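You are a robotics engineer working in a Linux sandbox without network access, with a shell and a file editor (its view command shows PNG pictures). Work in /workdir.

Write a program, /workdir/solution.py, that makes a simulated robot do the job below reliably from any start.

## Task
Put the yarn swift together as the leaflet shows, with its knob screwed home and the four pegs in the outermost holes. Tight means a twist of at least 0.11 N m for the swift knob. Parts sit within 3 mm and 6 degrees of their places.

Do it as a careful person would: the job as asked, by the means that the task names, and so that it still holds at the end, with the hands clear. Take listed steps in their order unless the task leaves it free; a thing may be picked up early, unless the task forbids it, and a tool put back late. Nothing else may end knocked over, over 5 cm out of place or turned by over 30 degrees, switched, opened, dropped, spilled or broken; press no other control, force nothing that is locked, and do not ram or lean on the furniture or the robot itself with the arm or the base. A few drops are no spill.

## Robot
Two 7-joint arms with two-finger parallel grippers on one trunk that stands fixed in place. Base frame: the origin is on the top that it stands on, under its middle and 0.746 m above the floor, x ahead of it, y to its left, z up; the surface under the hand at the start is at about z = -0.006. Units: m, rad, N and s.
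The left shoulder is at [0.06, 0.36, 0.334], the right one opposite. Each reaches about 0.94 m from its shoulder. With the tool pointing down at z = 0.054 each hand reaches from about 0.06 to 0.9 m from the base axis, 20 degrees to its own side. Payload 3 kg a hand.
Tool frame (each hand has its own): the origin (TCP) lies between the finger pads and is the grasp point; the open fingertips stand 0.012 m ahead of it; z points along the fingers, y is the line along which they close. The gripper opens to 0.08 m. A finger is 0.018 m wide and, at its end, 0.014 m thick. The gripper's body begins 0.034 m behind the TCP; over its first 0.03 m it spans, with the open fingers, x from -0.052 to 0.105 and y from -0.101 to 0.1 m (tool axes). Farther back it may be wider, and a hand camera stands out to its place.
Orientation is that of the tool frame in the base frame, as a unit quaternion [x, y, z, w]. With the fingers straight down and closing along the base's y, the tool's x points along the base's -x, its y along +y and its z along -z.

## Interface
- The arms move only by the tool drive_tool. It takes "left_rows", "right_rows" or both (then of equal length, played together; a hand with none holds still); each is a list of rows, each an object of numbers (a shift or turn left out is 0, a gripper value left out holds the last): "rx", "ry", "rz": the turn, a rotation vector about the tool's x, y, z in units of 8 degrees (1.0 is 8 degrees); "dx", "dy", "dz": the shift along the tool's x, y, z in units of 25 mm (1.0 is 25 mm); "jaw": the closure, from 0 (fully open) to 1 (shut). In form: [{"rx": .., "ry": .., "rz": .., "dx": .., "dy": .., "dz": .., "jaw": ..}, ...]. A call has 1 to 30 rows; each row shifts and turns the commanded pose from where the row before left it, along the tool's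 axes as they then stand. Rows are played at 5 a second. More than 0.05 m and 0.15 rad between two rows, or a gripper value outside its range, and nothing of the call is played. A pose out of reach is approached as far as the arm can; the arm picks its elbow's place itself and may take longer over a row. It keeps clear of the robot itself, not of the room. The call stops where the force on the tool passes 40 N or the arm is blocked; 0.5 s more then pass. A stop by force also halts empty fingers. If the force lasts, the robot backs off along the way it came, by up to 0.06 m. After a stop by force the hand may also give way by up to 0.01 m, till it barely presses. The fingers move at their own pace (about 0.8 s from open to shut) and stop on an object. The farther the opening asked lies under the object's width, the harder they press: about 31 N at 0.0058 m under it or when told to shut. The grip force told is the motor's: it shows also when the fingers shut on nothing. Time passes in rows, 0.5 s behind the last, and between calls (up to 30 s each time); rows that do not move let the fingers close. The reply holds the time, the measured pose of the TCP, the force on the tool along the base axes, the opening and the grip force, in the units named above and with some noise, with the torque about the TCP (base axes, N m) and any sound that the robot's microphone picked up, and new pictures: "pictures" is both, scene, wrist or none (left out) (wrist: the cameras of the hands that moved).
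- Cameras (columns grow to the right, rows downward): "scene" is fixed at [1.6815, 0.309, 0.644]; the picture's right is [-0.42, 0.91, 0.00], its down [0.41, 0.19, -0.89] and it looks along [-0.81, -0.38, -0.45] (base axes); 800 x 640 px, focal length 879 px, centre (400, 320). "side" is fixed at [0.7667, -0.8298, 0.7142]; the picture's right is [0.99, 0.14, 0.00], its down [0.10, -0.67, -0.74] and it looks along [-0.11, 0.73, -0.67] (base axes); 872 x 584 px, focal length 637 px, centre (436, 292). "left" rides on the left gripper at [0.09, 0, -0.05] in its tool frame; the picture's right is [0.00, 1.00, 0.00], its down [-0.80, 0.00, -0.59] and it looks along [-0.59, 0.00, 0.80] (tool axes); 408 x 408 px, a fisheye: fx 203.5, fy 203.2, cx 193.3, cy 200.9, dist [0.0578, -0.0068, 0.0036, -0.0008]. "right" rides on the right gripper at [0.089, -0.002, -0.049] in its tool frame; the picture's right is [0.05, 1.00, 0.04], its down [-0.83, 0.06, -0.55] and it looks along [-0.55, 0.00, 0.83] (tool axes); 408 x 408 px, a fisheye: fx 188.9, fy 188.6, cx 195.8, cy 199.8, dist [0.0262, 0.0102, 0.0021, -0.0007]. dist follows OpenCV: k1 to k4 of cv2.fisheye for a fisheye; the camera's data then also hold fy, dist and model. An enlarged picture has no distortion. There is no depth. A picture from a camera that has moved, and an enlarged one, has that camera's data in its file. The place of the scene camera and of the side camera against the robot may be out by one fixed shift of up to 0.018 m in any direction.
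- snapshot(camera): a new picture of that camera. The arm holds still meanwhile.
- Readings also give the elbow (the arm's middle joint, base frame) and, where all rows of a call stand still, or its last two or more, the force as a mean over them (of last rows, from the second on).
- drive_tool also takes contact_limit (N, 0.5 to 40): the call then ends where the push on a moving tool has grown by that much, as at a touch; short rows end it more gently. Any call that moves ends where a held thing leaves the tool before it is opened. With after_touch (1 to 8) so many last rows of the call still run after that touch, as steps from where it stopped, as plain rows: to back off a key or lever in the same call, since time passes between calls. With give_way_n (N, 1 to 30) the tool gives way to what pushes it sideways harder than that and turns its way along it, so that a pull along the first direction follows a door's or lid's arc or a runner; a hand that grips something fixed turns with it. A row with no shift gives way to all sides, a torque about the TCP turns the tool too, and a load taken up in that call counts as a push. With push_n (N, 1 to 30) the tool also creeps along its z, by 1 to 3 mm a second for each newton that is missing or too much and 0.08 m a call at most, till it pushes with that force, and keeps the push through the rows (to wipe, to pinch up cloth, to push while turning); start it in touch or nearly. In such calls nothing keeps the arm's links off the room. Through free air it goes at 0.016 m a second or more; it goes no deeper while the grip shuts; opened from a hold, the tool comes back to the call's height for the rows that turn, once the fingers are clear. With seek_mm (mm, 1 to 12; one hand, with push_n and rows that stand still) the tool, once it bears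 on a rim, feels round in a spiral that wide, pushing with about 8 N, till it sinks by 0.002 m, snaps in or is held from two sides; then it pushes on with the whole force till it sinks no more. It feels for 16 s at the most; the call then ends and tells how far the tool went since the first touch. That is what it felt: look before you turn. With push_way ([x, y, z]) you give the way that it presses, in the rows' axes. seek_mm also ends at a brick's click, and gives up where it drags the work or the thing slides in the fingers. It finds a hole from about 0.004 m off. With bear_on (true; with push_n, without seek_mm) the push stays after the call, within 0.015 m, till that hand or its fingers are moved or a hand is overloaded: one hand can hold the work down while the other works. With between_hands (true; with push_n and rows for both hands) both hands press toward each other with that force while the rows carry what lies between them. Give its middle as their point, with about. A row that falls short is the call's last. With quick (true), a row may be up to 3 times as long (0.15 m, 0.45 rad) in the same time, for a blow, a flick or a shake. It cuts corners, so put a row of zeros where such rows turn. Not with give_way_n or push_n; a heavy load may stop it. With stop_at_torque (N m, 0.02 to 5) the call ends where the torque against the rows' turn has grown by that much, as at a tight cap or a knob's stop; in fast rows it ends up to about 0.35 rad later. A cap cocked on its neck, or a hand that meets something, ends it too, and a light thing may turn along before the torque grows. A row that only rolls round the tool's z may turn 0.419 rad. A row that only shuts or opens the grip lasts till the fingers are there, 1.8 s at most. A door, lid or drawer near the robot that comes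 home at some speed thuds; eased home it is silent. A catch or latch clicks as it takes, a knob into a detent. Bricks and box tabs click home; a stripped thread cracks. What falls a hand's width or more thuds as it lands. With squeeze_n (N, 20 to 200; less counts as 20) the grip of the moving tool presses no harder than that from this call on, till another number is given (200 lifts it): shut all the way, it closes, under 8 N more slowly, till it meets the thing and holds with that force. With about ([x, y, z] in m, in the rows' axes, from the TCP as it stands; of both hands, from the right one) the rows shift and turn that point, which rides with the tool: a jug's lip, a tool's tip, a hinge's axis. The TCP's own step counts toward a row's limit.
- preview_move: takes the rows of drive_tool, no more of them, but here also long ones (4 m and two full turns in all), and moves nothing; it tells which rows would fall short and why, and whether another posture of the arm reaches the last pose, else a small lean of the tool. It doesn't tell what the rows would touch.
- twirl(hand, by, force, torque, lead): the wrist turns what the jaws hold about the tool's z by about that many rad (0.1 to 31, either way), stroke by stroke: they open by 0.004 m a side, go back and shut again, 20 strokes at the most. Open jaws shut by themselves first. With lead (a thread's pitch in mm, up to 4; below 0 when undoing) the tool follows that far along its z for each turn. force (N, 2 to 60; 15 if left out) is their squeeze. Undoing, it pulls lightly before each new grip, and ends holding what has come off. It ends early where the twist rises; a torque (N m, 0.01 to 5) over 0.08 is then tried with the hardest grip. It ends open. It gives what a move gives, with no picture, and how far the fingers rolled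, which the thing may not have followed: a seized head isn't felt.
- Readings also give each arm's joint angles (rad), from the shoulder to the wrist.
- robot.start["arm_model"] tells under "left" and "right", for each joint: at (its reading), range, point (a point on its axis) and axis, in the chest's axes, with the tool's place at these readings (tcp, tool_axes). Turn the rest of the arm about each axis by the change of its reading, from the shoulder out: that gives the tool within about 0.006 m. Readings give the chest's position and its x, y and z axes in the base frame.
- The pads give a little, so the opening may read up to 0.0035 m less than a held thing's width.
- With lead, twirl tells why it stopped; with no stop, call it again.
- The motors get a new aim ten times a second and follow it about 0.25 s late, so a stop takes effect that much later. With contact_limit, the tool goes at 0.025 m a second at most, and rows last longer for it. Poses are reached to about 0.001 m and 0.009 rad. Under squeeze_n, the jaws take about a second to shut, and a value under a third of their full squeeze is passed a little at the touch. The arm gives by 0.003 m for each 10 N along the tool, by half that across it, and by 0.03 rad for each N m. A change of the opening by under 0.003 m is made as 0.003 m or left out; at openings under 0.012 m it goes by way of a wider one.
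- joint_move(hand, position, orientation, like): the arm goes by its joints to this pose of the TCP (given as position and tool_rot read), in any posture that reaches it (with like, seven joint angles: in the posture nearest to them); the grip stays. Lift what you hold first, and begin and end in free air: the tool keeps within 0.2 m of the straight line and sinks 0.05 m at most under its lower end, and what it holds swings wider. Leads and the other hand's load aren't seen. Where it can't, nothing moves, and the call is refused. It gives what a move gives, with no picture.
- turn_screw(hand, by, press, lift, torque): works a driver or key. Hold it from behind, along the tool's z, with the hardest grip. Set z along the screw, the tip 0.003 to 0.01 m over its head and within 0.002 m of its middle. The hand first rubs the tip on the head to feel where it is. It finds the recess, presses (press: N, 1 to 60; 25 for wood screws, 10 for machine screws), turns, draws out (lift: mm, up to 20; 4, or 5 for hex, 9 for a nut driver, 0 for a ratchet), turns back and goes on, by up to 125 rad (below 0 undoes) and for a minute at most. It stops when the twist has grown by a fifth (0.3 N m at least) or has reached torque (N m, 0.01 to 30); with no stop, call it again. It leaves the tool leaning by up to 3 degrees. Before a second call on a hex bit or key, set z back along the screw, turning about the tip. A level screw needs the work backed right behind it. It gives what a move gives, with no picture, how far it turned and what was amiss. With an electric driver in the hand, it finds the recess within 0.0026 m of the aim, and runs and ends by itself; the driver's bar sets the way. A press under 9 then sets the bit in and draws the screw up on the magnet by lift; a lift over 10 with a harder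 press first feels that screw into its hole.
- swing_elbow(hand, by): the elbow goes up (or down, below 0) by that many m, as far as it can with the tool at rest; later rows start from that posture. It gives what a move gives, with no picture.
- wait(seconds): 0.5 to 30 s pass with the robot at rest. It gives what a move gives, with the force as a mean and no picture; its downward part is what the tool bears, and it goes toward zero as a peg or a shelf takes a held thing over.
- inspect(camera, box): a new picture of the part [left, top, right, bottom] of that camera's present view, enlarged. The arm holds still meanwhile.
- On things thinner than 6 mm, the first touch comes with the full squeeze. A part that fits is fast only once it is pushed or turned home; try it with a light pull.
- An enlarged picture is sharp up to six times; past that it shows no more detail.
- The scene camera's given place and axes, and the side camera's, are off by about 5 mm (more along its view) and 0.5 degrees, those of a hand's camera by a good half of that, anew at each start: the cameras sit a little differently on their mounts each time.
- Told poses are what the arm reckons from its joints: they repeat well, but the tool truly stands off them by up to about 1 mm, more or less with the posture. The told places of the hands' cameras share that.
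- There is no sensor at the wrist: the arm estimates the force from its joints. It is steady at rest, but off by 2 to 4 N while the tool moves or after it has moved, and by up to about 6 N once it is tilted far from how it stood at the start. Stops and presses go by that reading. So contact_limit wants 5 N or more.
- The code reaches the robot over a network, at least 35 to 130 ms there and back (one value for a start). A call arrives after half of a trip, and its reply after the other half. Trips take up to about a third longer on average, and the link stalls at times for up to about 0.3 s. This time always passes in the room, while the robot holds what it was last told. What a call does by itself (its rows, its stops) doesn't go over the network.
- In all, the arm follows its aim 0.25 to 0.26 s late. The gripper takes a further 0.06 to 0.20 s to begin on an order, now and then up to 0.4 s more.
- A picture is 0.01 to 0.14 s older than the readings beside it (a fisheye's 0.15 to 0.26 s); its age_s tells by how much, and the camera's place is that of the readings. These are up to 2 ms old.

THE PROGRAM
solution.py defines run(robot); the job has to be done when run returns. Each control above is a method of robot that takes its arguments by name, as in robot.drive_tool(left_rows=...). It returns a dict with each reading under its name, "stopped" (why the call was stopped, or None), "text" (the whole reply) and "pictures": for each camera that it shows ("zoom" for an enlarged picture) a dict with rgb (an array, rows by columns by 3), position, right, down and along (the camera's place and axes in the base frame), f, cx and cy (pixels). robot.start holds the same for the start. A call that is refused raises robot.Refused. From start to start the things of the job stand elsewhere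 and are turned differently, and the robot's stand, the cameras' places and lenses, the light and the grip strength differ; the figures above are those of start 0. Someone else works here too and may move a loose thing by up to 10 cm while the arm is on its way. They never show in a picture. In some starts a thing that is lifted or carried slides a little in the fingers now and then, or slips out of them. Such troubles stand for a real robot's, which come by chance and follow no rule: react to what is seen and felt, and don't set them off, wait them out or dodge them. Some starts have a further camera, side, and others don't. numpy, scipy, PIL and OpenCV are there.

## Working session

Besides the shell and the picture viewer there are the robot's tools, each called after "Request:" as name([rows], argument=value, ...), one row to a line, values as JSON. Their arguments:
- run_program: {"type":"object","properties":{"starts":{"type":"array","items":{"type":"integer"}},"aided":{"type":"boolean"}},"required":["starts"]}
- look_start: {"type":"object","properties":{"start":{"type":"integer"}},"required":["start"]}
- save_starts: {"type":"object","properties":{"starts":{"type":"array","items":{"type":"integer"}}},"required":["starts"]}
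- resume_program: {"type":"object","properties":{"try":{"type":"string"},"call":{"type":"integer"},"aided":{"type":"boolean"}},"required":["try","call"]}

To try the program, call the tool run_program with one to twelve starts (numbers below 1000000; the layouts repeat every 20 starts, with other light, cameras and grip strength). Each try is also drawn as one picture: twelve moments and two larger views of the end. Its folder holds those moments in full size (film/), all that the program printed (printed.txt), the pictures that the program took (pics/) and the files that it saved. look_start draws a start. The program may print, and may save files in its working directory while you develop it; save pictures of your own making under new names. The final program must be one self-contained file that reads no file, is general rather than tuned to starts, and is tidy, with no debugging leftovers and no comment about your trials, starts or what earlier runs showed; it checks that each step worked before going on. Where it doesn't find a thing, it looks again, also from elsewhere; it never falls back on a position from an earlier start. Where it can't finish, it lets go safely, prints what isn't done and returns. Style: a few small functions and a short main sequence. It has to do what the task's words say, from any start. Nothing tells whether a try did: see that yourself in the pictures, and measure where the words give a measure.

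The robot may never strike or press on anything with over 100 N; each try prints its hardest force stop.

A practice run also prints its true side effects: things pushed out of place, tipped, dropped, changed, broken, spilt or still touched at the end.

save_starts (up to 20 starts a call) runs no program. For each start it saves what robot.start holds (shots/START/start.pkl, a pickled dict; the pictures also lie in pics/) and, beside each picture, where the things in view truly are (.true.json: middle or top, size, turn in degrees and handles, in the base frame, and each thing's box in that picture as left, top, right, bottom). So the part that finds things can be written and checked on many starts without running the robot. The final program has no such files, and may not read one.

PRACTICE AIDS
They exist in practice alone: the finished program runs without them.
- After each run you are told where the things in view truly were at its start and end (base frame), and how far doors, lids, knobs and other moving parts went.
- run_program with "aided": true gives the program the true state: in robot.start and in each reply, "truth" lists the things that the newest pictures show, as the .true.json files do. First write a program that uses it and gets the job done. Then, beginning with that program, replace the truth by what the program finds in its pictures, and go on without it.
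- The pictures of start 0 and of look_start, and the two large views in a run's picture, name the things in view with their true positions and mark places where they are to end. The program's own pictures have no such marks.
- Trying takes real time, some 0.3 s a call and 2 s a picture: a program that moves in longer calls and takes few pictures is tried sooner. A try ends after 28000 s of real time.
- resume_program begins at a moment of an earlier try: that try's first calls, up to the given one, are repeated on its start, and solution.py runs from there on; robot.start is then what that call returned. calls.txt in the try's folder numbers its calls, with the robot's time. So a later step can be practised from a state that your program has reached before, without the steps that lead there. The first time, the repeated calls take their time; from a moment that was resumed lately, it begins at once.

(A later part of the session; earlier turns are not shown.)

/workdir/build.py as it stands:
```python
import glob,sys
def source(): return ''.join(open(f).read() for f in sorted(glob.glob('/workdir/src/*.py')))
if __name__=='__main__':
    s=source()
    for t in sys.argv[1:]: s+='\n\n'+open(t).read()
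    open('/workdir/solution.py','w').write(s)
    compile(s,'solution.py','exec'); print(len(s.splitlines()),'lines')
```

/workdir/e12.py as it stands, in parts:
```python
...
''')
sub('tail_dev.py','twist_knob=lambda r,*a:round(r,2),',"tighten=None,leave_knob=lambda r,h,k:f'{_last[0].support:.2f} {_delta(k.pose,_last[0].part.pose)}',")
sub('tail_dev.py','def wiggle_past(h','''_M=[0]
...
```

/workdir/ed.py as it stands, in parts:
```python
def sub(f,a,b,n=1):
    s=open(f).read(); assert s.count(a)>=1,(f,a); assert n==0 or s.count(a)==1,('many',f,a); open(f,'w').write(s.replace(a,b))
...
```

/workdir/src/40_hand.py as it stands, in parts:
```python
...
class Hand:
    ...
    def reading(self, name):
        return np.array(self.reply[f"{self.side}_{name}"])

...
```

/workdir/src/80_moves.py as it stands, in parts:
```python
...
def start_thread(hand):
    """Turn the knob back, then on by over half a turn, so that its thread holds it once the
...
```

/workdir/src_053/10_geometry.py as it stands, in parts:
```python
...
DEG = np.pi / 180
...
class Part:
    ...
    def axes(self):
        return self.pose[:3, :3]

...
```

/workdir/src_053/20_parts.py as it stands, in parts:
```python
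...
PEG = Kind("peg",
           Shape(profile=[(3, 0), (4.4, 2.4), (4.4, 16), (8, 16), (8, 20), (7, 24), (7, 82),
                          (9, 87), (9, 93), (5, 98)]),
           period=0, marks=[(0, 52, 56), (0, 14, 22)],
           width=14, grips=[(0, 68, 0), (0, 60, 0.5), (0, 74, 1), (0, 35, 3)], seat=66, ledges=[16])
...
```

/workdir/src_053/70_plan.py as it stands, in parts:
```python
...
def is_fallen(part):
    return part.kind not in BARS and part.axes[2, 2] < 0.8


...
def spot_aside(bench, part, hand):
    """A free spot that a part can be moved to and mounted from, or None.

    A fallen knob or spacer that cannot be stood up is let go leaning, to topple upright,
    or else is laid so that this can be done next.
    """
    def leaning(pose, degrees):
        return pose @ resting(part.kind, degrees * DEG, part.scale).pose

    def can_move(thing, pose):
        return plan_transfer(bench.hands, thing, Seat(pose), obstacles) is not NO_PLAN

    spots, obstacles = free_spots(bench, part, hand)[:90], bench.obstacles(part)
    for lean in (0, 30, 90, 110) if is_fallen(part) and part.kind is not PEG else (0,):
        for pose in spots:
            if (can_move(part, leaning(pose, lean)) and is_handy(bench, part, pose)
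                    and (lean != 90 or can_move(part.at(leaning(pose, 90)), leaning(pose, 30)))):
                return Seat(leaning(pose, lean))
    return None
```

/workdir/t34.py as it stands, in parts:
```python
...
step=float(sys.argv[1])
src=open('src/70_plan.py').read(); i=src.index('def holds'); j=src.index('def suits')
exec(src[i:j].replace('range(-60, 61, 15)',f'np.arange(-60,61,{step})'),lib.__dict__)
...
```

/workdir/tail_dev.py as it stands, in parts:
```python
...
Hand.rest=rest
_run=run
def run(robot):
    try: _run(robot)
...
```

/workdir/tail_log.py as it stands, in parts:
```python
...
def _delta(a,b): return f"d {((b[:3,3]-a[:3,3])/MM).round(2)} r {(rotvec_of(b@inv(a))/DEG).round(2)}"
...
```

```bash
cd /workdir && python - <<'E'
from ed import *
sub('src/70_plan.py',"""    for lean in (0, 30, 90, 110) if is_fallen(part) and part.kind is not PEG else (0,):
""","""    leans = (110,) if part.axes[2, 2] < -0.7 else (0, 30, 90, 110)
    for lean in leans if is_fallen(part) and part.kind is not PEG else (0,):
""")
s=open('tail_dev.py').read()
s=s.replace("_run=run\n","""def start_thread(h,_f=start_thread):
    r0=h.roll; t0=h.tool; _f(h)
    print(f"<< start_thread {h.side} roll {r0/DEG:.0f} -> {h.roll/DEG:.0f} {_delta(t0,h.tool)} F {h.reading('wrist_force')} M {h.reading('moment')} q3 {h.reading('joint angles')[2]}")
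_run=run
""")
open('tail_dev.py','w').write(s)
E
python build.py tail_log.py tail_dev.py
```

```text
2115 lines
```

Request:
run_program(starts=[808,901,903,904,905,907,908,911,913,914,917,918])

```text
start 808: the program ran to its end; ended at 1135 s after 740 calls; force stops 0; side effects: none; picture: runs/059_start808/film.png
truly, at the start (base frame, m): cross foot middle [0.332, -0.103, 0.012], turned 23.0 degrees; turned spacer middle [0.307, -0.31, 0.02], turned -101.0 degrees; swift arm middle [0.644, -0.207, 0.009], turned -127.0 degrees; swift arm middle [0.776, 0.043, 0.009], turned -136.0 degrees; nylon ring middle [0.508, -0.275, 0.004], turned 47.0 degrees; skein peg middle [0.604, 0.156, 0.051], turned -77.0 degrees; skein peg middle [0.616, 0.21, 0.049], turned 148.0 degrees; skein peg middle [0.662, 0.223, 0.051], turned -139.0 degrees; skein peg middle [0.666, 0.265, 0.049], turned 152.0 degrees; swift knob middle [0.726, 0.082, 0.012], turned 147.0 degrees; yarn swift leaflet middle [0.301, 0.182, 0.125], turned 44.0 degrees; spindle foot middle [0.537, -0.046, 0.05], turned 50.0 degrees; green project board middle [0.563, -0.068, 0.005], turned 50.0 degrees
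truly, at the end (base frame, m): cross foot middle [0.541, -0.048, 0.012], turned -44.0 degrees; turned spacer middle [0.541, -0.048, 0.044], turned 15.0 degrees; swift arm middle [0.541, -0.048, 0.072], turned -135.0 degrees; swift arm middle [0.541, -0.048, 0.072], turned 135.0 degrees; nylon ring middle [0.54, -0.048, 0.085], turned -152.0 degrees; skein peg middle [0.437, -0.153, 0.114], turned -96.0 degrees; skein peg middle [0.436, 0.055, 0.114], turned -94.0 degrees; skein peg middle [0.645, 0.058, 0.114], turned -156.0 degrees; skein peg middle [0.646, -0.151, 0.114], turned 179.0 degrees; swift knob middle [0.541, -0.048, 0.102], turned 123.0 degrees; teal t-shirt middle [0.383, 0.584, 0.02], its own corners (two of the hem, then the upper outer ends) [[0.419, 0.53, -0.006], [0.454, 0.615, -0.006], [0.448, 0.655, -0.007], [0.363, 0.493, -0.007]], the middle of its top edge [0.321, 0.665, -0.006], 20% lying open

start 901: the program ran to its end; ended at 1410 s after 839 calls; force stops 0; side effects: none; picture: runs/059_start901/film.png
truly, at the start (base frame, m): cross foot middle [0.527, -0.37, 0.004], turned 77.0 degrees; turned spacer middle [0.754, -0.308, 0.02], turned -99.0 degrees; swift arm middle [0.824, -0.385, 0.009], turned -103.0 degrees; swift arm middle [0.907, 0.101, 0.009], turned -91.0 degrees; nylon ring middle [0.706, -0.355, 0.004], turned 56.0 degrees; skein peg middle [0.671, 0.112, 0.049], turned 88.0 degrees; skein peg middle [0.705, 0.156, 0.051], turned -54.0 degrees; skein peg middle [0.714, 0.199, 0.051], turned 78.0 degrees; skein peg middle [0.7, 0.248, 0.049], turned -28.0 degrees; swift knob middle [0.808, -0.023, 0.012], turned 155.0 degrees; yarn swift leaflet middle [0.392, -0.115, 0.125], turned 88.0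 degrees; spindle foot middle [0.733, -0.096, 0.05], turned 78.0 degrees; green project board middle [0.767, -0.103, 0.005], turned 78.0 degrees
truly, at the end (base frame, m): cross foot middle [0.735, -0.093, 0.012], turned 63.0 degrees; turned spacer middle [0.735, -0.093, 0.044], turned -54.0 degrees; swift arm middle [0.735, -0.093, 0.072], turned -26.0 degrees; swift arm middle [0.735, -0.093, 0.072], turned 64.0 degrees; nylon ring middle [0.735, -0.093, 0.085], turned 133.0 degrees; skein peg middle [0.671, -0.226, 0.114], turned 164.0 degrees; skein peg middle [0.867, -0.157, 0.114], turned -98.0 degrees; skein peg middle [0.601, -0.028, 0.114], turned 67.0 degrees; skein peg middle [0.799, 0.04, 0.114], turned 34.0 degrees; swift knob middle [0.735, -0.093, 0.102], turned 129.0 degrees; teal t-shirt middle [0.297, 0.384, 0.02], its own corners (two of the hem, then the upper outer ends) [[0.355, 0.353, -0.006], [0.344, 0.445, -0.006], [0.32, 0.477, -0.006], [0.323, 0.295, -0.006]], the middle of its top edge [0.203, 0.425, -0.006], 20% lying open

start 903: the program ran to its end; ended at 1121 s after 678 calls; force stops 0; side effects: none; picture: runs/059_start903/film.png
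truly, at the start (base frame, m): cross foot middle [0.356, -0.204, 0.011], turned 45.0 degrees; turned spacer middle [0.584, -0.349, 0.019], turned 52.0 degrees; swift arm middle [0.504, -0.389, 0.008], turned -112.0 degrees; swift arm middle [0.726, -0.024, 0.008], turned -115.0 degrees; nylon ring middle [0.384, -0.461, 0.003], turned 42.0 degrees; skein peg middle [0.548, 0.077, 0.049], turned 59.0 degrees; skein peg middle [0.57, 0.115, 0.049], turned 7.0 degrees; skein peg middle [0.593, 0.153, 0.049], turned 177.0 degrees; skein peg middle [0.615, 0.191, 0.049], turned -70.0 degrees; swift knob middle [0.61, -0.076, 0.01], turned 109.0 degrees; spindle foot middle [0.515, -0.132, 0.049], turned 59.0 degrees; green project board middle [0.545, -0.149, 0.004], turned 59.0 degrees; yarn swift leaflet middle [0.227, 0.046, 0.124], turned 64.0 degrees
truly, at the end (base frame, m): cross foot middle [0.517, -0.133, 0.011], turned 144.0 degrees; turned spacer middle [0.517, -0.133, 0.042], turned -157.0 degrees; swift arm middle [0.517, -0.133, 0.071], turned -128.0 degrees; swift arm middle [0.517, -0.133, 0.071], turned -39.0 degrees; nylon ring middle [0.517, -0.133, 0.083], turned 36.0 degrees; skein peg middle [0.632, -0.226, 0.112], turned 100.0 degrees; skein peg middle [0.403, -0.041, 0.112], turned 106.0 degrees; skein peg middle [0.607, -0.017, 0.112], turned 168.0 degrees; skein peg middle [0.427, -0.25, 0.112], turned -34.0 degrees; swift knob middle [0.517, -0.133, 0.1], turned -91.0 degrees; teal t-shirt middle [0.258, 0.464, 0.019], its own corners (two of the hem, then the upper outer ends) [[0.302, 0.416, -0.007], [0.322, 0.506, -0.007], [0.31, 0.545, -0.008], [0.253, 0.371, -0.008]], the middle of its top edge [0.183, 0.533, -0.007], 20% lying open

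start 904: the program ran to its end; ended at 1094 s after 662 calls; force stops 0; side effects: none; picture: runs/059_start904/film.png
truly, at the start (base frame, m): cross foot middle [0.489, -0.16, 0.011], turned -105.0 degrees; turned spacer middle [0.737, -0.284, 0.015], turned -97.0 degrees; swift arm middle [0.479, -0.361, 0.008], turned -164.0 degrees; swift arm middle [0.843, 0.042, 0.008], turned -109.0 degrees; nylon ring middle [0.704, -0.35, -0.004], turned 124.0 degrees; skein peg middle [0.661, 0.14, 0.049], turned 146.0 degrees; skein peg middle [0.662, 0.188, 0.047], turned -46.0 degrees; skein peg middle [0.705, 0.214, 0.049], turned -74.0 degrees; skein peg middle [0.727, 0.251, 0.049], turned 60.0 degrees; swift knob middle [0.699, 0.104, 0.011], turned 173.0 degrees; spindle foot middle [0.63, -0.064, 0.048], turned 60.0 degrees; green project board middle [0.659, -0.081, 0.004], turned 60.0 degrees; yarn swift leaflet middle [0.311, 0.077, 0.125], turned 76.0 degrees
truly, at the end (base frame, m): cross foot middle [0.627, -0.063, 0.011], turned -129.0 degrees; turned spacer middle [0.627, -0.063, 0.042], turned 0.0 degrees; swift arm middle [0.627, -0.063, 0.07], turned -38.0 degrees; swift arm middle [0.627, -0.063, 0.07], turned 52.0 degrees; nylon ring middle [0.627, -0.063, 0.082], turned -64.0 degrees; skein peg middle [0.74, -0.152, 0.11], turned 152.0 degrees; skein peg middle [0.716, 0.05, 0.11], turned -55.0 degrees; skein peg middle [0.514, 0.027, 0.11], turned -80.0 degrees; skein peg middle [0.539, -0.176, 0.111], turned 82.0 degrees; swift knob middle [0.627, -0.063, 0.098], turned 102.0 degrees; teal t-shirt middle [0.37, 0.531, 0.02], its own corners (two of the hem, then the upper outer ends) [[0.415, 0.483, -0.006],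 [0.434, 0.573, -0.006], [0.422, 0.612, -0.007], [0.366, 0.438, -0.007]], the middle of its top edge [0.294, 0.6, -0.006], 20% lying open

start 905: the program ran to its end; ended at 1104 s after 675 calls; force stops 0; side effects: none; picture: runs/059_start905/film.png
truly, at the start (base frame, m): cross foot middle [0.508, -0.013, 0.01], turned -171.0 degrees; turned spacer middle [0.584, -0.399, 0.019], turned -175.0 degrees; swift arm middle [0.572, -0.318, 0.008], turned -129.0 degrees; swift arm middle [0.838, 0.015, 0.008], turned -129.0 degrees; nylon ring middle [0.431, -0.362, 0.003], turned 114.0 degrees; skein peg middle [0.689, 0.128, 0.05], turned 7.0 degrees; skein peg middle [0.699, 0.182, 0.048], turned 3.0 degrees; skein peg middle [0.744, 0.198, 0.05], turned -152.0 degrees; skein peg middle [0.75, 0.244, 0.048], turned 26.0 degrees; swift knob middle [0.812, 0.067, 0.01], turned 118.0 degrees; spindle foot middle [0.628, -0.078, 0.049], turned 52.0 degrees; green project board middle [0.656, -0.1, 0.004], turned 52.0 degrees; yarn swift leaflet middle [0.3, 0.061, 0.124], turned 52.0 degrees
truly, at the end (base frame, m): cross foot middle [0.627, -0.078, 0.011], turned 31.0 degrees; turned spacer middle [0.628, -0.078, 0.043], turned 73.0 degrees; swift arm middle [0.628, -0.078, 0.072], turned -58.0 degrees; swift arm middle [0.628, -0.078, 0.071], turned 32.0 degrees; nylon ring middle [0.627, -0.078, 0.084], turned -177.0 degrees; skein peg middle [0.706, -0.205, 0.114], turned 1.0 degrees; skein peg middle [0.755, 0.001, 0.114], turned -1.0 degrees; skein peg middle [0.55, 0.049, 0.114], turned -143.0 degrees; skein peg middle [0.501, -0.157, 0.114], turned 36.0 degrees; swift knob middle [0.627, -0.078, 0.101], turned 79.0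 degrees; teal t-shirt middle [0.451, 0.546, 0.019], its own corners (two of the hem, then the upper outer ends) [[0.489, 0.493, -0.007], [0.521, 0.579, -0.007], [0.514, 0.619, -0.008], [0.435, 0.454, -0.008]], the middle of its top edge [0.386, 0.624, -0.007], 20% lying open

start 907: the program ran to its end; ended at 1146 s after 704 calls; force stops 0; side effects: none; picture: runs/059_start907/film.png
truly, at the start (base frame, m): cross foot middle [0.395, -0.12, 0.012], turned 63.0 degrees; turned spacer middle [0.719, -0.246, 0.023], turned 123.0 degrees; swift arm middle [0.578, -0.323, 0.012], turned -129.0 degrees; swift arm middle [0.835, 0.004, 0.012], turned -127.0 degrees; nylon ring middle [0.479, -0.355, 0.007], turned -153.0 degrees; skein peg middle [0.67, 0.125, 0.054], turned 53.0 degrees; skein peg middle [0.697, 0.161, 0.054], turned 53.0 degrees; skein peg middle [0.724, 0.197, 0.054], turned -157.0 degrees; skein peg middle [0.736, 0.255, 0.052], turned 103.0 degrees; swift knob middle [0.696, 0.036, 0.015], turned 138.0 degrees; spindle foot middle [0.615, -0.084, 0.054], turned 53.0 degrees; green project board middle [0.643, -0.104, 0.008], turned 53.0 degrees; yarn swift leaflet middle [0.301, 0.062, 0.128], turned 56.0 degrees
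truly, at the end (base frame, m): cross foot middle [0.616, -0.083, 0.015], turned -39.0 degrees; turned spacer middle [0.616, -0.083, 0.047], turned -60.0 degrees; swift arm middle [0.616, -0.083, 0.076], turned -130.0 degrees; swift arm middle [0.615, -0.083, 0.076], turned -40.0 degrees; nylon ring middle [0.615, -0.083, 0.089], turned -87.0 degrees; skein peg middle [0.729, -0.181, 0.119], turned 65.0 degrees; skein peg middle [0.713, 0.032, 0.119], turned 48.0 degrees; skein peg middle [0.502, 0.014, 0.119], turned -172.0 degrees; skein peg middle [0.519, -0.197, 0.119], turned 71.0 degrees; swift knob middle [0.616, -0.083, 0.106], turned -123.0 degrees; teal t-shirt middle [0.422, 0.535, 0.023], its own corners (two of the hem, then the upper outer ends) [[0.461, 0.483, -0.003], [0.49, 0.57, -0.003], [0.482, 0.61, -0.004], [0.408, 0.443, -0.004]], the middle of its top edge [0.354, 0.612, -0.003], 20% lying open

start 908: the program ran to its end; ended at 1062 s after 625 calls; force stops 0; side effects: none; picture: runs/059_start908/film.png
truly, at the start (base frame, m): cross foot middle [0.332, -0.103, 0.012], turned 23.0 degrees; turned spacer middle [0.307, -0.31, 0.02], turned -101.0 degrees; swift arm middle [0.644, -0.207, 0.009], turned -127.0 degrees; swift arm middle [0.776, 0.043, 0.009], turned -136.0 degrees; nylon ring middle [0.508, -0.275, 0.004], turned 47.0 degrees; skein peg middle [0.604, 0.155, 0.051], turned -77.0 degrees; skein peg middle [0.616, 0.209, 0.049], turned 148.0 degrees; skein peg middle [0.662, 0.223, 0.051], turned -139.0 degrees; skein peg middle [0.666, 0.265, 0.049], turned 152.0 degrees; swift knob middle [0.726, 0.082, 0.012], turned 147.0 degrees; yarn swift leaflet middle [0.301, 0.182, 0.125], turned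 44.0 degrees; spindle foot middle [0.537, -0.046, 0.05], turned 50.0 degrees; green project board middle [0.563, -0.068, 0.005], turned 50.0 degrees
truly, at the end (base frame, m): cross foot middle [0.539, -0.048, 0.012], turned -46.0 degrees; turned spacer middle [0.539, -0.048, 0.044], turned 13.0 degrees; swift arm middle [0.54, -0.049, 0.072], turned -138.0 degrees; swift arm middle [0.539, -0.049, 0.072], turned -48.0 degrees; nylon ring middle [0.539, -0.048, 0.085], turned 175.0 degrees; skein peg middle [0.43, -0.148, 0.114], turned -99.0 degrees; skein peg middle [0.44, 0.061, 0.114], turned -95.0 degrees; skein peg middle [0.649, 0.052, 0.114], turned -159.0 degrees; skein peg middle [0.639, -0.158, 0.114], turned 176.0 degrees; swift knob middle [0.539, -0.048, 0.102], turned -71.0 degrees; teal t-shirt middle [0.383, 0.584, 0.02], its own corners (two of the hem, then the upper outer ends) [[0.419, 0.53, -0.006], [0.454, 0.615, -0.006], [0.448, 0.655, -0.007], [0.363, 0.493, -0.007]], the middle of its top edge [0.321, 0.665, -0.006], 20% lying open

start 911: the program ran to its end; ended at 1178 s after 723 calls; force stops 0; side effects: none; picture: runs/059_start911/film.png
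truly, at the start (base frame, m): cross foot middle [0.449, -0.107, 0.014], turned 5.0 degrees; turned spacer middle [0.77, -0.263, 0.016], turned -143.0 degrees; swift arm middle [0.622, -0.336, 0.013], turned -114.0 degrees; swift arm middle [0.852, 0.024, 0.013], turned -129.0 degrees; nylon ring middle [0.524, -0.266, 0.009], turned -44.0 degrees; skein peg middle [0.669, 0.104, 0.052], turned 57.0 degrees; skein peg middle [0.676, 0.159, 0.05], turned 130.0 degrees; skein peg middle [0.715, 0.174, 0.052], turned 71.0 degrees; skein peg middle [0.722, 0.226, 0.05], turned -139.0 degrees; swift knob middle [0.758, -0.171, 0.016], turned -133.0 degrees; spindle foot middle [0.63, -0.092, 0.052], turned 57.0 degrees; green project board middle [0.658, -0.11, 0.01], turned 57.0 degrees; yarn swift leaflet middle [0.285, 0.013, 0.13], turned 57.0 degrees
truly, at the end (base frame, m): cross foot middle [0.631, -0.092, 0.016], turned 169.0 degrees; turned spacer middle [0.631, -0.092, 0.046], turned -44.0 degrees; swift arm middle [0.63, -0.092, 0.073], turned -104.0 degrees; swift arm middle [0.63, -0.092, 0.073], turned -14.0 degrees; nylon ring middle [0.631, -0.092, 0.085], turned -128.0 degrees; skein peg middle [0.495, -0.059, 0.112], turned 47.0 degrees; skein peg middle [0.766, -0.125, 0.112], turned 163.0 degrees; skein peg middle [0.663, 0.044, 0.112], turned 61.0 degrees; skein peg middle [0.597, -0.227, 0.112], turned -118.0 degrees; swift knob middle [0.631, -0.092, 0.1], turned 71.0 degrees; teal t-shirt middle [0.395, 0.514, 0.025], its own corners (two of the hem, then the upper outer ends) [[0.438, 0.465, -0.001], [0.462, 0.553, -0.001], [0.451, 0.593, -0.001], [0.387, 0.421, -0.001]], the middle of its top edge [0.323, 0.586, -0.001], 20% lying open

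start 913: the program ran to its end; ended at 1158 s after 673 calls; force stops 0; side effects: none; picture: runs/059_start913/film.png
truly, at the start (base frame, m): cross foot middle [0.468, -0.009, 0.01], turned 59.0 degrees; turned spacer middle [0.527, -0.214, 0.021], turned -128.0 degrees; swift arm middle [0.612, -0.271, 0.01], turned -134.0 degrees; swift arm middle [0.831, 0.084, 0.01], turned -124.0 degrees; nylon ring middle [0.637, -0.296, 0.006], turned 32.0 degrees; skein peg middle [0.636, 0.182, 0.048], turned -121.0 degrees; skein peg middle [0.678, 0.2, 0.05], turned 30.0 degrees; skein peg middle [0.701, 0.235, 0.05], turned 56.0 degrees; skein peg middle [0.725, 0.271, 0.05], turned -117.0 degrees; swift knob middle [0.751, -0.129, 0.013], turned -110.0 degrees; yarn swift leaflet middle [0.345, 0.144, 0.127], turned 70.0 degrees; spindle foot middle [0.612, -0.037, 0.05], turned 56.0 degrees; green project board middle [0.64, -0.055, 0.007], turned 56.0 degrees; teal t-shirt middle [0.384, 0.572, 0.022], its own corners (two of the hem, then the upper outer ends) [[0.426, 0.522, -0.004], [0.451, 0.611, -0.004], [0.44, 0.65, -0.005], [0.375, 0.479, -0.005]], the middle of its top edge [0.313, 0.645, -0.004], 20% lying open
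truly, at the end (base frame, m): cross foot middle [0.612, -0.034, 0.013], turned 63.0 degrees; turned spacer middle [0.612, -0.034, 0.044], turned -45.0 degrees; swift arm middle [0.613, -0.034, 0.071], turned -29.0 degrees; swift arm middle [0.613, -0.034, 0.071], turned 60.0 degrees; nylon ring middle [0.613, -0.035, 0.084], turned 158.0 degrees; skein peg middle [0.737, -0.104, 0.112], turned -101.0 degrees; skein peg middle [0.684, 0.09, 0.112], turned 21.0 degrees; skein peg middle [0.488, 0.036, 0.112], turned 31.0 degrees; skein peg middle [0.543, -0.158, 0.112], turned -77.0 degrees; swift knob middle [0.613, -0.034, 0.1], turned 62.0 degrees; teal t-shirt middle [0.384, 0.572, 0.022], its own corners (two of the hem, then the upper outer ends) [[0.426, 0.522, -0.004], [0.451, 0.611, -0.004], [0.44, 0.65, -0.005], [0.375, 0.479, -0.005]], the middle of its top edge [0.313, 0.645, -0.004], 20% lying open

start 914: the program ran to its end; ended at 1234 s after 784 calls; force stops 0; side effects: none; picture: runs/059_start914/film.png
truly, at the start (base frame, m): cross foot middle [0.394, -0.165, 0.008], turned 75.0 degrees; turned spacer middle [0.449, -0.296, 0.017], turned -131.0 degrees; swift arm middle [0.58, -0.269, 0.007], turned -119.0 degrees; swift arm middle [0.814, -0.008, 0.007], turned -128.0 degrees; nylon ring middle [0.441, -0.403, 0.003], turned -165.0 degrees; skein peg middle [0.675, 0.098, 0.046], turned 53.0 degrees; skein peg middle [0.699, 0.132, 0.046], turned 53.0 degrees; skein peg middle [0.724, 0.165, 0.046], turned 53.0 degrees; skein peg middle [0.749, 0.199, 0.046], turned 47.0 degrees; swift knob middle [0.716, 0.04, 0.01], turned 131.0 degrees; spindle foot middle [0.623, -0.095, 0.046], turned 53.0 degrees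; green project board middle [0.649, -0.114, 0.004], turned 53.0 degrees; yarn swift leaflet middle [0.325, 0.053, 0.124], turned 51.0 degrees
truly, at the end (base frame, m): cross foot middle [0.624, -0.096, 0.01], turned -143.0 degrees; turned spacer middle [0.623, -0.096, 0.04], turned -67.0 degrees; swift arm middle [0.623, -0.097, 0.067], turned -54.0 degrees; swift arm middle [0.624, -0.097, 0.067], turned -144.0 degrees; nylon ring middle [0.623, -0.097, 0.079], turned -34.0 degrees; skein peg middle [0.705, -0.209, 0.106], turned 37.0 degrees; skein peg middle [0.736, -0.015, 0.106], turned 49.0 degrees; skein peg middle [0.542, 0.016, 0.106], turned 51.0 degrees; skein peg middle [0.511, -0.178, 0.106], turned 73.0 degrees; swift knob middle [0.623, -0.096, 0.094], turned 140.0 degrees; teal t-shirt middle [0.427, 0.526, 0.019], its own corners (two of the hem, then the upper outer ends) [[0.467, 0.474, -0.007], [0.496, 0.561, -0.007], [0.488, 0.6, -0.007], [0.414, 0.434, -0.007]], the middle of its top edge [0.36, 0.602, -0.007], 20% lying open

start 917: the program ran to its end; ended at 1185 s after 693 calls; force stops 0; side effects: none; picture: runs/059_start917/film.png
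truly, at the start (base frame, m): cross foot middle [0.306, -0.243, 0.015], turned -130.0 degrees; turned spacer middle [0.726, -0.306, 0.018], turned 16.0 degrees; swift arm middle [0.495, -0.368, 0.016], turned 91.0 degrees; swift arm middle [0.839, -0.042, 0.016], turned -137.0 degrees; nylon ring middle [0.405, -0.296, 0.011], turned -124.0 degrees; skein peg middle [0.689, 0.067, 0.055], turned 7.0 degrees; skein peg middle [0.718, 0.097, 0.055], turned 133.0 degrees; skein peg middle [0.747, 0.127, 0.055], turned -132.0 degrees; skein peg middle [0.776, 0.157, 0.055], turned -125.0 degrees; swift knob middle [0.778, -0.233, 0.015], turned 0.0 degrees; spindle foot middle [0.613, -0.119, 0.054], turned 46.0 degrees; yarn swift leaflet middle [0.341, 0.089, 0.132], turned 40.0 degrees; green project board middle [0.637, -0.142, 0.012], turned 46.0 degrees
truly, at the end (base frame, m): cross foot middle [0.61, -0.117, 0.018], turned -179.0 degrees; turned spacer middle [0.61, -0.117, 0.048], turned 76.0 degrees; swift arm middle [0.61, -0.117, 0.075], turned -91.0 degrees; swift arm middle [0.61, -0.117, 0.075], turned 179.0 degrees; nylon ring middle [0.61, -0.117, 0.087], turned -37.0 degrees; skein peg middle [0.609, -0.256, 0.115], turned 20.0 degrees; skein peg middle [0.75, -0.119, 0.115], turned 116.0 degrees; skein peg middle [0.611, 0.023, 0.115], turned -149.0 degrees; skein peg middle [0.47, -0.115, 0.115], turned -113.0 degrees; swift knob middle [0.61, -0.117, 0.103], turned -172.0 degrees; teal t-shirt middle [0.497, 0.521, 0.028], its own corners (two of the hem, then the upper outer ends) [[0.53, 0.464, 0.001], [0.57, 0.547, 0.001], [0.567, 0.587, 0.001], [0.472, 0.431, 0.001]], the middle of its top edge [0.44, 0.605, 0.002], 20% lying open

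start 918: the program ran to its end; ended at 1666 s after 1383 calls; force stops 0; side effects: none; picture: runs/059_start918/film.png
truly, at the start (base frame, m): cross foot middle [0.439, -0.126, 0.014], turned 7.0 degrees; turned spacer middle [0.668, -0.276, 0.024], turned -145.0 degrees; swift arm middle [0.727, -0.359, 0.005], turned 40.0 degrees; swift arm middle [0.85, -0.097, 0.013], turned -124.0 degrees; nylon ring middle [0.439, -0.477, 0.008], turned 168.0 degrees; skein peg middle [0.693, 0.025, 0.053], turned 57.0 degrees; skein peg middle [0.723, 0.055, 0.053], turned 29.0 degrees; skein peg middle [0.753, 0.086, 0.053], turned -72.0 degrees; skein peg middle [0.783, 0.116, 0.053], turned 93.0 degrees; swift knob middle [0.74, -0.105, 0.015], turned -1.0 degrees; spindle foot middle [0.614, -0.164, 0.053], turned 45.0 degrees; green project board middle [0.637, -0.187, 0.009], turned 45.0 degrees; yarn swift leaflet middle [0.297, 0.009, 0.13], turned 45.0 degrees
truly, at the end (base frame, m): cross foot middle [0.62, -0.156, 0.016], turned 135.0 degrees; turned spacer middle [0.619, -0.155, 0.046], turned -98.0 degrees; swift arm middle [0.722, -0.35, 0.005], turned 47.0 degrees; swift arm middle [0.62, -0.155, 0.074], turned -137.0 degrees; nylon ring middle [0.439, -0.477, 0.008], turned 168.0 degrees; skein peg middle [0.693, 0.025, 0.053], turned 57.0 degrees; skein peg middle [0.723, 0.056, 0.053], turned 29.0 degrees; skein peg middle [0.753, 0.086, 0.053], turned -72.0 degrees; skein peg middle [0.783, 0.117, 0.053], turned 93.0 degrees; swift knob middle [0.536, -0.366, 0.015], turned 0.0 degrees; teal t-shirt middle [0.507, 0.478, 0.025], its own corners (two of the hem, then the upper outer ends) [[0.539, 0.42, -0.001], [0.58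, 0.503, -0.001], [0.577, 0.543, -0.002], [0.48, 0.388, -0.002]], the middle of its top edge [0.451, 0.563, -0.001], 20% lying open
```

```bash
cd /workdir && python build.py >/dev/null; grep -h "<< start_thread" runs/059*/printed.txt | cut -c1-170; for d in runs/059*; do echo "$d $(grep -c 'Looking again' $d/printed.txt) $(grep 'twist_knob' $d/printed.txt | awk '{printf "%s ",$3}')"; done; grep "Looking again" runs/059*/printed.txt | cut -c6- | uniq -c
```

```text
<< start_thread left roll -15 -> 88 d [-1.1  0.1 -1.6] r [   0.21   -0.09 -115.54] F [ 0.7  2.  -0.3] M [-0.25  0.27 -0.08] q3 0.389
<< start_thread right roll -12 -> 90 d [ 1.4 -0.3 -1. ] r [  -0.23    0.14 -112.04] F [-4.   2.3 -0.6] M [-0.34 -0.08 -0.13] q3 -0.321
<< start_thread left roll -1 -> 90 d [ 2.5 -2.5  0.4] r [  -0.16    0.14 -100.39] F [-4.8  0.   2.6] M [-0.01 -0.3  -0.06] q3 0.33
<< start_thread left roll 9 -> 91 d [ 0.3  0.4 -1.4] r [  0.09   0.09 -91.29] F [-1.1 -0.1 -3.3] M [-0.04 -0.08 -0.01] q3 0.332
<< start_thread left roll -15 -> 90 d [-0.6  0.9 -0.7] r [  -0.03   -0.1  -115.24] F [-2.4  1.   1.6] M [-0.24  0.18  0.11] q3 0.387
<< start_thread left roll -17 -> 90 d [ 2.5 -0.3 -1. ] r [   0.15    0.11 -116.63] F [-0.3  1.9 -3.2] M [0.11 0.06 0.  ] q3 0.389
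<< start_thread left roll 15 -> 92 d [ 0.  -3.1 -1.6] r [ -0.09   0.04 -85.07] F [-0.1 -0.8 -2.9] M [ 0.07  0.1  -0.14] q3 0.26
<< start_thread right roll 13 -> 92 d [ 0.4  0.8 -1.8] r [ -0.11  -0.25 -86.05] F [-0.7  1.7 -1.1] M [-0.2  -0.22  0.16] q3 -0.267
<< start_thread left roll 13 -> 91 d [ 1.1  0.  -1.1] r [ -0.02   0.37 -87.37] F [-1.8  1.2 -2.1] M [0.08 0.12 0.02] q3 0.312
<< start_thread left roll 11 -> 92 d [ 0.7 -0.7 -1.7] r [ -0.11   0.31 -87.99] F [ 1.1 -0.7 -4.5] M [ 0.39  0.22 -0.01] q3 0.3
<< start_thread right roll -7 -> 91 d [ 1.1 -0.9 -1.4] r [  -0.01    0.36 -107.35] F [ 0.8  0.4 -0.6] M [-0.19  0.08 -0.02] q3 -0.309
runs/059_start808 2 -0.04 0.22 0.21 0.19 0.41 
runs/059_start901 6 0.07 0.16 0.19 0.16 0.35 
runs/059_start903 1 -0.18 0.1 0.14 0.2 0.21 0.32 
runs/059_start904 0 0.07 0.11 0.14 0.19 0.17 0.28 
runs/059_start905 1 -0.05 0.1 0.16 0.2 0.24 0.18 
runs/059_start907 1 -0.02 0.09 0.17 0.13 0.04 0.14 0.04 0.14 0.19 0.25 0.34 
runs/059_start908 0 -0.02 0.11 0.11 0.14 0.19 0.18 0.45 
runs/059_start911 2 -0.17 0.12 0.16 0.19 0.32 
runs/059_start913 1 -0.03 0.1 0.13 0.15 0.2 0.19 0.42 
runs/059_start914 2 0.06 0.11 0.1 0.17 0.18 0.18 0.21 
runs/059_start917 1 0.2 0.07 0.1 0.16 0.18 0.25 0.32 
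runs/059_start918 20 
      1 059_start808/printed.txt:Looking again, as the upper arm keeps catching.
      1 059_start808/printed.txt:Looking again, as the knob is not where it was.
      1 059_start901/printed.txt:Looking again, as the leaflet or the spindle foot cannot be seen.
      4 059_start901/printed.txt:Looking again, as the upper arm had to be drawn nearer.
      1 059_start901/printed.txt:Looking again, as the swift has turned with its knob.
      1 059_start903/printed.txt:Looking again, as a move was stopped: stopped (right hand): the held thing left the tool; the commanded pose is now the measured one.
      1 059_start905/printed.txt:Looking again, as the swift has turned with its knob.
      1 059_start907/printed.txt:Looking again, as a move was stopped: stopped (right hand): the held thing left the tool; the commanded pose is now the measured one.
      1 059_start911/printed.txt:Looking again, as the spacer slipped out of the fingers.
      1 059_start911/printed.txt:Looking again, as the swift has turned with its knob.
      1 059_start913/printed.txt:Looking again, as there is no clear way for the right hand.
      1 059_start914/printed.txt:Looking again, as the spacer slipped out of the fingers.
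      1 059_start914/printed.txt:Looking again, as the swift has turned with its knob.
      1 059_start917/printed.txt:Looking again, as the swift has turned with its knob.
      1 059_start918/printed.txt:Looking again, as the upper arm keeps catching.
      1 059_start918/printed.txt:Looking again, as no hand can bring the upper arm to its place.
      4 059_start918/printed.txt:Looking again, as the upper arm keeps catching.
      1 059_start918/printed.txt:Looking again, as no hand can bring the upper arm to its place.
      1 059_start918/printed.txt:Looking again, as the upper arm slipped out of the fingers.
     12 059_start918/printed.txt:Looking again, as no hand can get at the upper arm.
```

```bash
cd /workdir && grep -v '^$' runs/059_start918/printed.txt | grep -n "upper arm\|Looking again\|draw_nearer" | grep -v "seen True\|take_stock" | cut -c1-200 | head -36
```

```text
48:<< search 0.62 upper arm [ 723.9 -355.6    0.4] tilt [ 1.8 -1.1] yaw -140.6 | 0.37 upper arm [ 612.8 -445.4    3. ] tilt [ 2.5 -1.5] yaw -135.1 cpu 1.2
196:>> transfer upper arm
197:>> approach upper arm
199:  #33 measure True 0.78 upper arm [ 728.3 -358.1   -3.8] tilt [-0.2 -0.1] yaw -140.0 d [ 5.63 -2.69 -6.81] r [ 0.16 -0.26  0.15]
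201:  #34 measure True 0.87 upper arm [ 727.4 -358.2   -4.2] tilt [-0.3 -0.2] yaw -139.9 d [-0.86 -0.11 -0.05] r [ 0.19 -0.33  0.07]
206:  #35 measure True 0.73 upper arm [ 726.6 -358.9   -4.4] tilt [-0.6 -0.6] yaw -140.1 d [-0.81 -0.71 -0.68] r [ 0.51 -0.48 -0.12]
212:  #36 measure True 0.73 upper arm [ 580.9 -201.1  117.2] tilt [-3.   3.9] yaw 135.2 d [ 1.52 -1.69 -9.3 ] r [-4.02 -2.89 -0.1 ]
218:  #38 measure True 0.76 upper arm [ 618.1 -159.7   91.1] tilt [ 0.5 -1.8] yaw 135.3 d [-0.14  0.38  0.62] r [1.29 0.08 0.02]
225:  #40 measure True 0.74 upper arm [ 616.7 -160.    87.8] tilt [-0.1 -0.6] yaw 135.4 d [-0.35  0.29  0.24] r [ 0.41 -0.17  0.08]
229:  #41 measure True 0.72 upper arm [ 616.8 -160.1   80.9] tilt [ 1.4 -1.7] yaw 135.6 d [-0.31  0.17  1.64] r [1.27 1.05 0.11]
236:  #43 measure True 0.67 upper arm [ 616.4 -160.4   76.8] tilt [0.9 0.7] yaw 135.4 d [-0.4  -0.09  0.45] r [-0.67  1.05 -0.07]
240:  #44 measure True 0.63 upper arm [ 616.8 -160.9   74.3] tilt [ 0.6 -0.4] yaw 135.4 d [-0.13  0.44 -0.02] r [-0.13  0.1   0.02]
247:  #46 measure False 0.59 upper arm [ 615.8 -160.3   75.1] tilt [ 3.1 -3.5] yaw 135.2 d [-0.14  0.31  5.02] r [3.04 3.15 0.15]
248:  #47 measure True 0.69 upper arm [ 614.1 -158.9   84.8] tilt [ 6.2 -6.8] yaw 135.2 d [ 0.28 -0.25  0.04] r [ 0.22 -0.06 -0.02]
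255:  #49 measure True 0.70 upper arm [ 614.5 -159.5   82.8] tilt [ 1.6 -3.5] yaw 133.7 d [-0.37  0.8   3.32] r [2.99 1.53 0.08]
262:  #51 measure True 0.76 upper arm [ 616.4 -161.9   82.7] tilt [ 1.5 -2.2] yaw 133.3 d [ 0.25 -0.24  2.7 ] r [2.01 1.76 0.04]
269:  #53 measure True 0.71 upper arm [ 618.6 -162.8   83. ] tilt [ 1.9 -2.2] yaw 133.7 d [ 0.35 -0.5   2.78] r [ 1.87  1.93 -0.09]
276:  #55 measure True 0.72 upper arm [ 618.6 -161.8   84.1] tilt [ 4.6 -5.6] yaw 134.5 d [-0.86  0.56  7.92] r [5.46 4.52 0.14]
280:Looking again, as the upper arm keeps catching.
287:>> transfer upper arm
288:>> approach upper arm
290:<< transfer False upper arm [ 618.9 -161.9   88.6] tilt [ 0.3 -0.3] yaw 133.4 off [ 0.3 -0.  23.7] cpu 0.0
291:>> spot_aside upper arm
298:Looking again, as no hand can bring the upper arm to its place.
321:<< search 0.62 upper arm [ 723.7 -355.6    0.5] tilt [ 1.9 -1.1] yaw -140.6 | 0.28 upper arm [673.9  46.9  -5. ] tilt [-1.9 -0.4] yaw -134.9 cpu 2.3
323:>> transfer upper arm
324:>> approach upper arm
327:  #57 measure True 0.73 upper arm [ 727.9 -356.7    4.9] tilt [-3.1 -2.9] yaw -139.4 d [ 5.27 -1.29  1.79] r [ 2.89 -3.22  0.71]
329:  #58 measure True 0.86 upper arm [ 726.9 -358.1   -4.2] tilt [-0.3 -0.2] yaw -140.0 d [-1.28  0.02  0.04] r [ 0.19 -0.27 -0.  ]
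334:  #59 measure True 0.71 upper arm [ 726.3 -358.7   -4.6] tilt [-0.6 -0.7] yaw -140.0 d [-0.6  -0.61 -0.86] r [ 0.63 -0.54 -0.01]
340:  #60 measure True 0.74 upper arm [ 580.2 -201.8  119.1] tilt [-2.8  3. ] yaw 133.6 d [ 1.12 -1.41 -7.65] r [-3.42 -2.83 -0.09]
346:  #62 measure True 0.78 upper arm [ 617.5 -160.1   87.1] tilt [-0.1 -0.5] yaw 133.3 d [-0.07  0.04 -0.39] r [ 0.06  0.04 -0.05]
350:  #63 measure True 0.73 upper arm [ 617.5 -160.1   80.4] tilt [ 1.1 -1.9] yaw 133.4 d [-0.19  0.14  1.09] r [1.08 0.97 0.04]
357:  #65 measure True 0.71 upper arm [ 617.2 -159.3   81.2] tilt [ 1.2 -2.1] yaw 133.5 d [-0.23  0.69  1.64] r [ 1.27  0.8  -0.05]
364:  #67 measure True 0.65 upper arm [ 617.5 -159.5   80.9] tilt [ 1.2 -1.8] yaw 133.2 d [-0.17  0.11  0.95] r [0.85 0.84 0.06]
371:  #69 measure True 0.62 upper arm [ 618.3 -159.8   80.5] tilt [ 0.5 -0.5] yaw 133.3 d [-0.14  0.35  0.27] r [0.18 0.29 0.05]
```

```bash
cd /workdir && grep -h "Looking again" runs/05[123]*/printed.txt | cut -c1-90 | sort | uniq -c | sort -rn | head -14; grep -v '^$' runs/059_start918/printed.txt | sed -n '202,262p' | cut -c1-185
```

```text
     21 Looking again, as the knob is not where it was.
     19 Looking again, as a move was refused (it found no way there; nothing moved).
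      4 Looking again, as the upper arm had to be drawn nearer.
      3 Looking again, as the upper arm slipped out of the fingers.
      2 Looking again, as the upper arm keeps catching.
      2 Looking again, as the spacer slipped out of the fingers.
      2 Looking again, as the lower arm slipped out of the fingers.
      1 Looking again, as the upper arm is not where it was.
      1 Looking again, as the spacer is not where it was.
      1 Looking again, as the lower arm is not where it was.
      1 Looking again, as the knob does not sit right.
      1 Looking again, as the fingers met something beside the upper arm.
      1 Looking again, as the fingers met something beside the cross foot.
      1 Looking again, as the cross foot is not where it was.
<< approach right 2.0 [-67.   0.  15.] pitch 8 cpu 1.4
  t384.6 gap 41.6 -> 40.0 grip 0.1 F [0.9 0.1 0.4] 
  t385.6 drive right True [ 778. -315.   61.] d [-0.15 -0.95  0.24] r [-0.14  0.11  0.04] F [ 1.1 -1.1  0.3] gap 40.0  
  t388.2 drive right True [ 778. -315.   11.] d [-0.55 -0.65  0.24] r [-0.14  0.11  0.04] F [ 0.   0.1 -0.3] gap 40.0  
  #35 measure True 0.73 upper arm [ 726.6 -358.9   -4.4] tilt [-0.6 -0.6] yaw -140.1 d [-0.81 -0.71 -0.68] r [ 0.51 -0.48 -0.12]
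  t391.0 gap 0.0 -> 28.1 grip 30.0 F [ 0.2  0.3 -0.2] 
  t393.8 drive right True [ 778. -315.  121.] d [-0.92 -0.58 -0.01] r [-0.05  0.15  0.  ] F [ 1.9 -0.3 -1.2] gap 28.1  
  t394.9 jump right [ 778. -315.  170.] yaw 40 lean 7 gap 28.1 dq 0.01
  t398.4 jump right [ 626. -247.  170.] yaw -45 lean 8 gap 28.1 dq 0.01
  t399.3 jump right [ 626. -247.  141.] yaw -45 lean 8 gap 28.1 dq 0.01
  #36 measure True 0.73 upper arm [ 580.9 -201.1  117.2] tilt [-3.   3.9] yaw 135.2 d [ 1.52 -1.69 -9.3 ] r [-4.02 -2.89 -0.1 ]
  #37 measure True 0.83 lower arm [ 617.2 -160.4   64.8] tilt [ 0.  -0.2] yaw 45.4 d [-0.41  0.19 -0.02] r [ 0.06 -0.06  0.02]
  t402.6 drive right True [ 664. -207.  130.] d [-0.27  0.22 -0.42] r [-0.09  0.2  -0.04] F [-0.8  0.2  0.5] gap 28.1  
  ledge 27 miss 0
  t404.1 drive right True [ 664. -207.  113.] d [-0.17 -0.28 -0.22] r [-0.07 -0.05 -0.06] F [ 0.4 -1.  -0.4] gap 28.1  
  t408.3 drive right True [ 664. -207.  106.] d [1.03 0.12 2.08] r [0.27 0.44 0.02] F [-0.1 -0.9  5.6] gap 28.1  
  #38 measure True 0.76 upper arm [ 618.1 -159.7   91.1] tilt [ 0.5 -1.8] yaw 135.3 d [-0.14  0.38  0.62] r [1.29 0.08 0.02]
  t410.7 drive right True [ 664. -207.  110.] d [ 0.31 -0.15 -0.34] r [-0.06  0.06 -0.05] F [ 0.3 -0.4 -0.6] gap 28.1  
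  #39 measure True 0.94 lower arm [ 616.9 -160.5   64.8] tilt [ 0.  -0.2] yaw 45.4 d [-0.3  -0.15  0.01] r [ 0.   -0.    0.02]
  t413.2 drive right True [ 664. -207.  111.] d [ 0.58  0.36 -0.42] r [-0.07  0.02 -0.1 ] F [ 1.5  0.2 -0.6] gap 28.1  
  ledge 27 miss 1
  t414.0 drive right True [ 664. -207.  113.] d [ 0.48  0.16 -0.41] r [-0.07  0.02 -0.1 ] F [ 1.4 -0.7 -1.1] gap 28.1  
  t418.3 drive right True [ 664. -207.  106.] d [ 0.08  0.06 -0.21] r [-0.07  0.02 -0.1 ] F [ 0.2 -0.5  0.9] gap 28.1  
  #40 measure True 0.74 upper arm [ 616.7 -160.    87.8] tilt [-0.1 -0.6] yaw 135.4 d [-0.35  0.29  0.24] r [ 0.41 -0.17  0.08]
  ledge 16 miss 0
  t420.7 drive right True [ 664. -207.  102.] d [-0.15  0.25  0.27] r [-0.26 -0.12 -0.03] F [-0.3 -1.1  0.2] gap 28.1  
  t424.9 drive right True [ 664. -207.   95.] d [0.25 0.25 2.37] r [0.33 0.37 0.07] F [-1.2 -1.   6.1] gap 28.1  
  #41 measure True 0.72 upper arm [ 616.8 -160.1   80.9] tilt [ 1.4 -1.7] yaw 135.6 d [-0.31  0.17  1.64] r [1.27 1.05 0.11]
  t427.4 drive right True [ 664. -207.   99.] d [ 0.05  0.42 -0.06] r [-0.24 -0.11 -0.09] F [ 0.2  0.4 -0.5] gap 28.1  
  #42 measure True 0.93 lower arm [ 616.7 -160.3   64.8] tilt [ 0.  -0.2] yaw 45.4 d [-0.28  0.25 -0.01] r [ 0. -0.  0.]
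  t430.0 drive right True [ 664. -207.  100.] d [ 0.35 -0.45 -0.28] r [-0.26 -0.13  0.05] F [ 1.8  0.5 -1. ] gap 28.1  
  ledge 16 miss 1
  t430.8 drive right True [ 664. -207.  102.] d [ 0.15 -0.25  0.47] r [-0.26 -0.13  0.05] F [-0.8  0.3 -1.3] gap 28.1  
  t435.0 drive right True [ 664. -207.   95.] d [0.15 0.05 0.17] r [-0.26 -0.13  0.05] F [ 2.2 -0.2  0.3] gap 28.1  
  #43 measure True 0.67 upper arm [ 616.4 -160.4   76.8] tilt [0.9 0.7] yaw 135.4 d [-0.4  -0.09  0.45] r [-0.67  1.05 -0.07]
  ledge 9 miss 0
  t437.4 drive right True [ 664. -207.   94.] d [0.08 0.23 0.03] r [0.05 0.12 0.03] F [ 1.4 -0.9 -0.7] gap 28.1  
  t440.6 drive right False [ 664. -207.   87.] d [ 0.68 -0.47  4.43] r [0.19 0.44 0.11] F [ 1.6 -0.9  4.3] gap 28.1 stopped in row 13 (right hand): the force on the tool changed by as m
  #44 measure True 0.63 upper arm [ 616.8 -160.9   74.3] tilt [ 0.6 -0.4] yaw 135.4 d [-0.13  0.44 -0.02] r [-0.13  0.1   0.02]
  t443.0 drive right True [ 664. -207.   96.] d [-1.1 -0.2 -2.4] r [-0.25 -0.28 -0.07] F [ 0.9 -0.4 -0.8] gap 28.1  
  #45 measure True 0.91 lower arm [ 616.2 -160.1   64.8] tilt [ 0.  -0.2] yaw 45.1 d [-0.43  0.19  0.01] r [ 0.    0.   -0.32]
  t445.8 drive right True [ 663. -207.   94.] d [-0.3  -0.81 -1.14] r [ 0.11 -0.39 -0.07] F [ 0.3 -1.7  1.9] gap 28.1  
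  ledge 9 miss 1
  t446.6 drive right True [ 663. -207.   94.] d [-0.3  -0.81 -1.85] r [ 0.15 -0.29 -0.07] F [ 0.5 -1.7  2.3] gap 28.1  
  t450.8 drive right True [ 663. -207.   87.] d [-0.4  -0.71  0.55] r [ 0.24 -0.08 -0.06] F [ 1.1 -1.2  6. ] gap 28.1  
  #46 measure False 0.59 upper arm [ 615.8 -160.3   75.1] tilt [ 3.1 -3.5] yaw 135.2 d [-0.14  0.31  5.02] r [3.04 3.15 0.15]
  #47 measure True 0.69 upper arm [ 614.1 -158.9   84.8] tilt [ 6.2 -6.8] yaw 135.2 d [ 0.28 -0.25  0.04] r [ 0.22 -0.06 -0.02]
  t455.4 drive right True [ 663. -207.   91.] d [-1.   -0.59 -2.7 ] r [ 0.03 -0.34 -0.06] F [ 1.2 -0.4 -0.5] gap 28.1  
  #48 measure True 0.93 lower arm [ 615.7 -159.4   64.8] tilt [ 0.  -0.2] yaw 44.0 d [-0.49  0.67  0.04] r [ 0.    0.   -1.11]
  t459.2 drive right True [ 663. -208.   99.] d [-0.32 -0.32 -1.96] r [-0.11 -0.55  0.01] F [-0.4  0.8 -1.3] gap 28.1  
  ledge 9 miss 2
  t460.4 drive right False [ 663. -208.   90.] d [-0.32 -0.22  5.84] r [-0.04 -0.09  0.27] F [ 1.1 -1.2 -2.1] gap 28.1 stopped in row 2 (right hand): the force on the tool changed by as
  t463.8 drive right False [ 663. -208.   83.] d [-0.92 -0.82  9.94] r [ 0.11 -0.02 -0.24] F [0.5 0.1 3.7] gap 28.1 stopped in row 14 (right hand): the force on the tool changed by as m
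  #49 measure True 0.70 upper arm [ 614.5 -159.5   82.8] tilt [ 1.6 -3.5] yaw 133.7 d [-0.37  0.8   3.32] r [2.99 1.53 0.08]
  t466.2 drive right True [ 662. -209.   97.] d [-0.2 -0.3 -2.7] r [-0.24 -0.27 -0.11] F [ 0.9 -0.1 -1.9] gap 28.1  
  #50 measure True 0.88 lower arm [ 616.4 -160.2   64.8] tilt [ 0.  -0.2] yaw 43.3 d [ 0.7  -0.81 -0.08] r [-0.    0.01 -0.67]
  t468.9 drive right True [ 663. -210.   98.] d [-0.33  0.06 -1.86] r [ 0.01 -0.37 -0.  ] F [-0.2  1.1 -0.9] gap 28.1  
  ledge 9 miss 3
  t470.0 drive right False [ 663. -210.   90.] d [-0.33 -0.04  5.56] r [ 0.25 -0.1   0.15] F [ 0.4  0.  -1.3] gap 28.1 stopped in row 2 (right hand): the force on the tool changed by as
  t473.2 drive right False [ 663. -210.   83.] d [-0.83 -0.74 10.56] r [-0.06  0.04  0.14] F [0.1 2.1 0.4] gap 28.1 stopped in row 12 (right hand): the force on the tool changed by as m
  #51 measure True 0.76 upper arm [ 616.4 -161.9   82.7] tilt [ 1.5 -2.2] yaw 133.3 d [ 0.25 -0.24  2.7 ] r [2.01 1.76 0.04]
```

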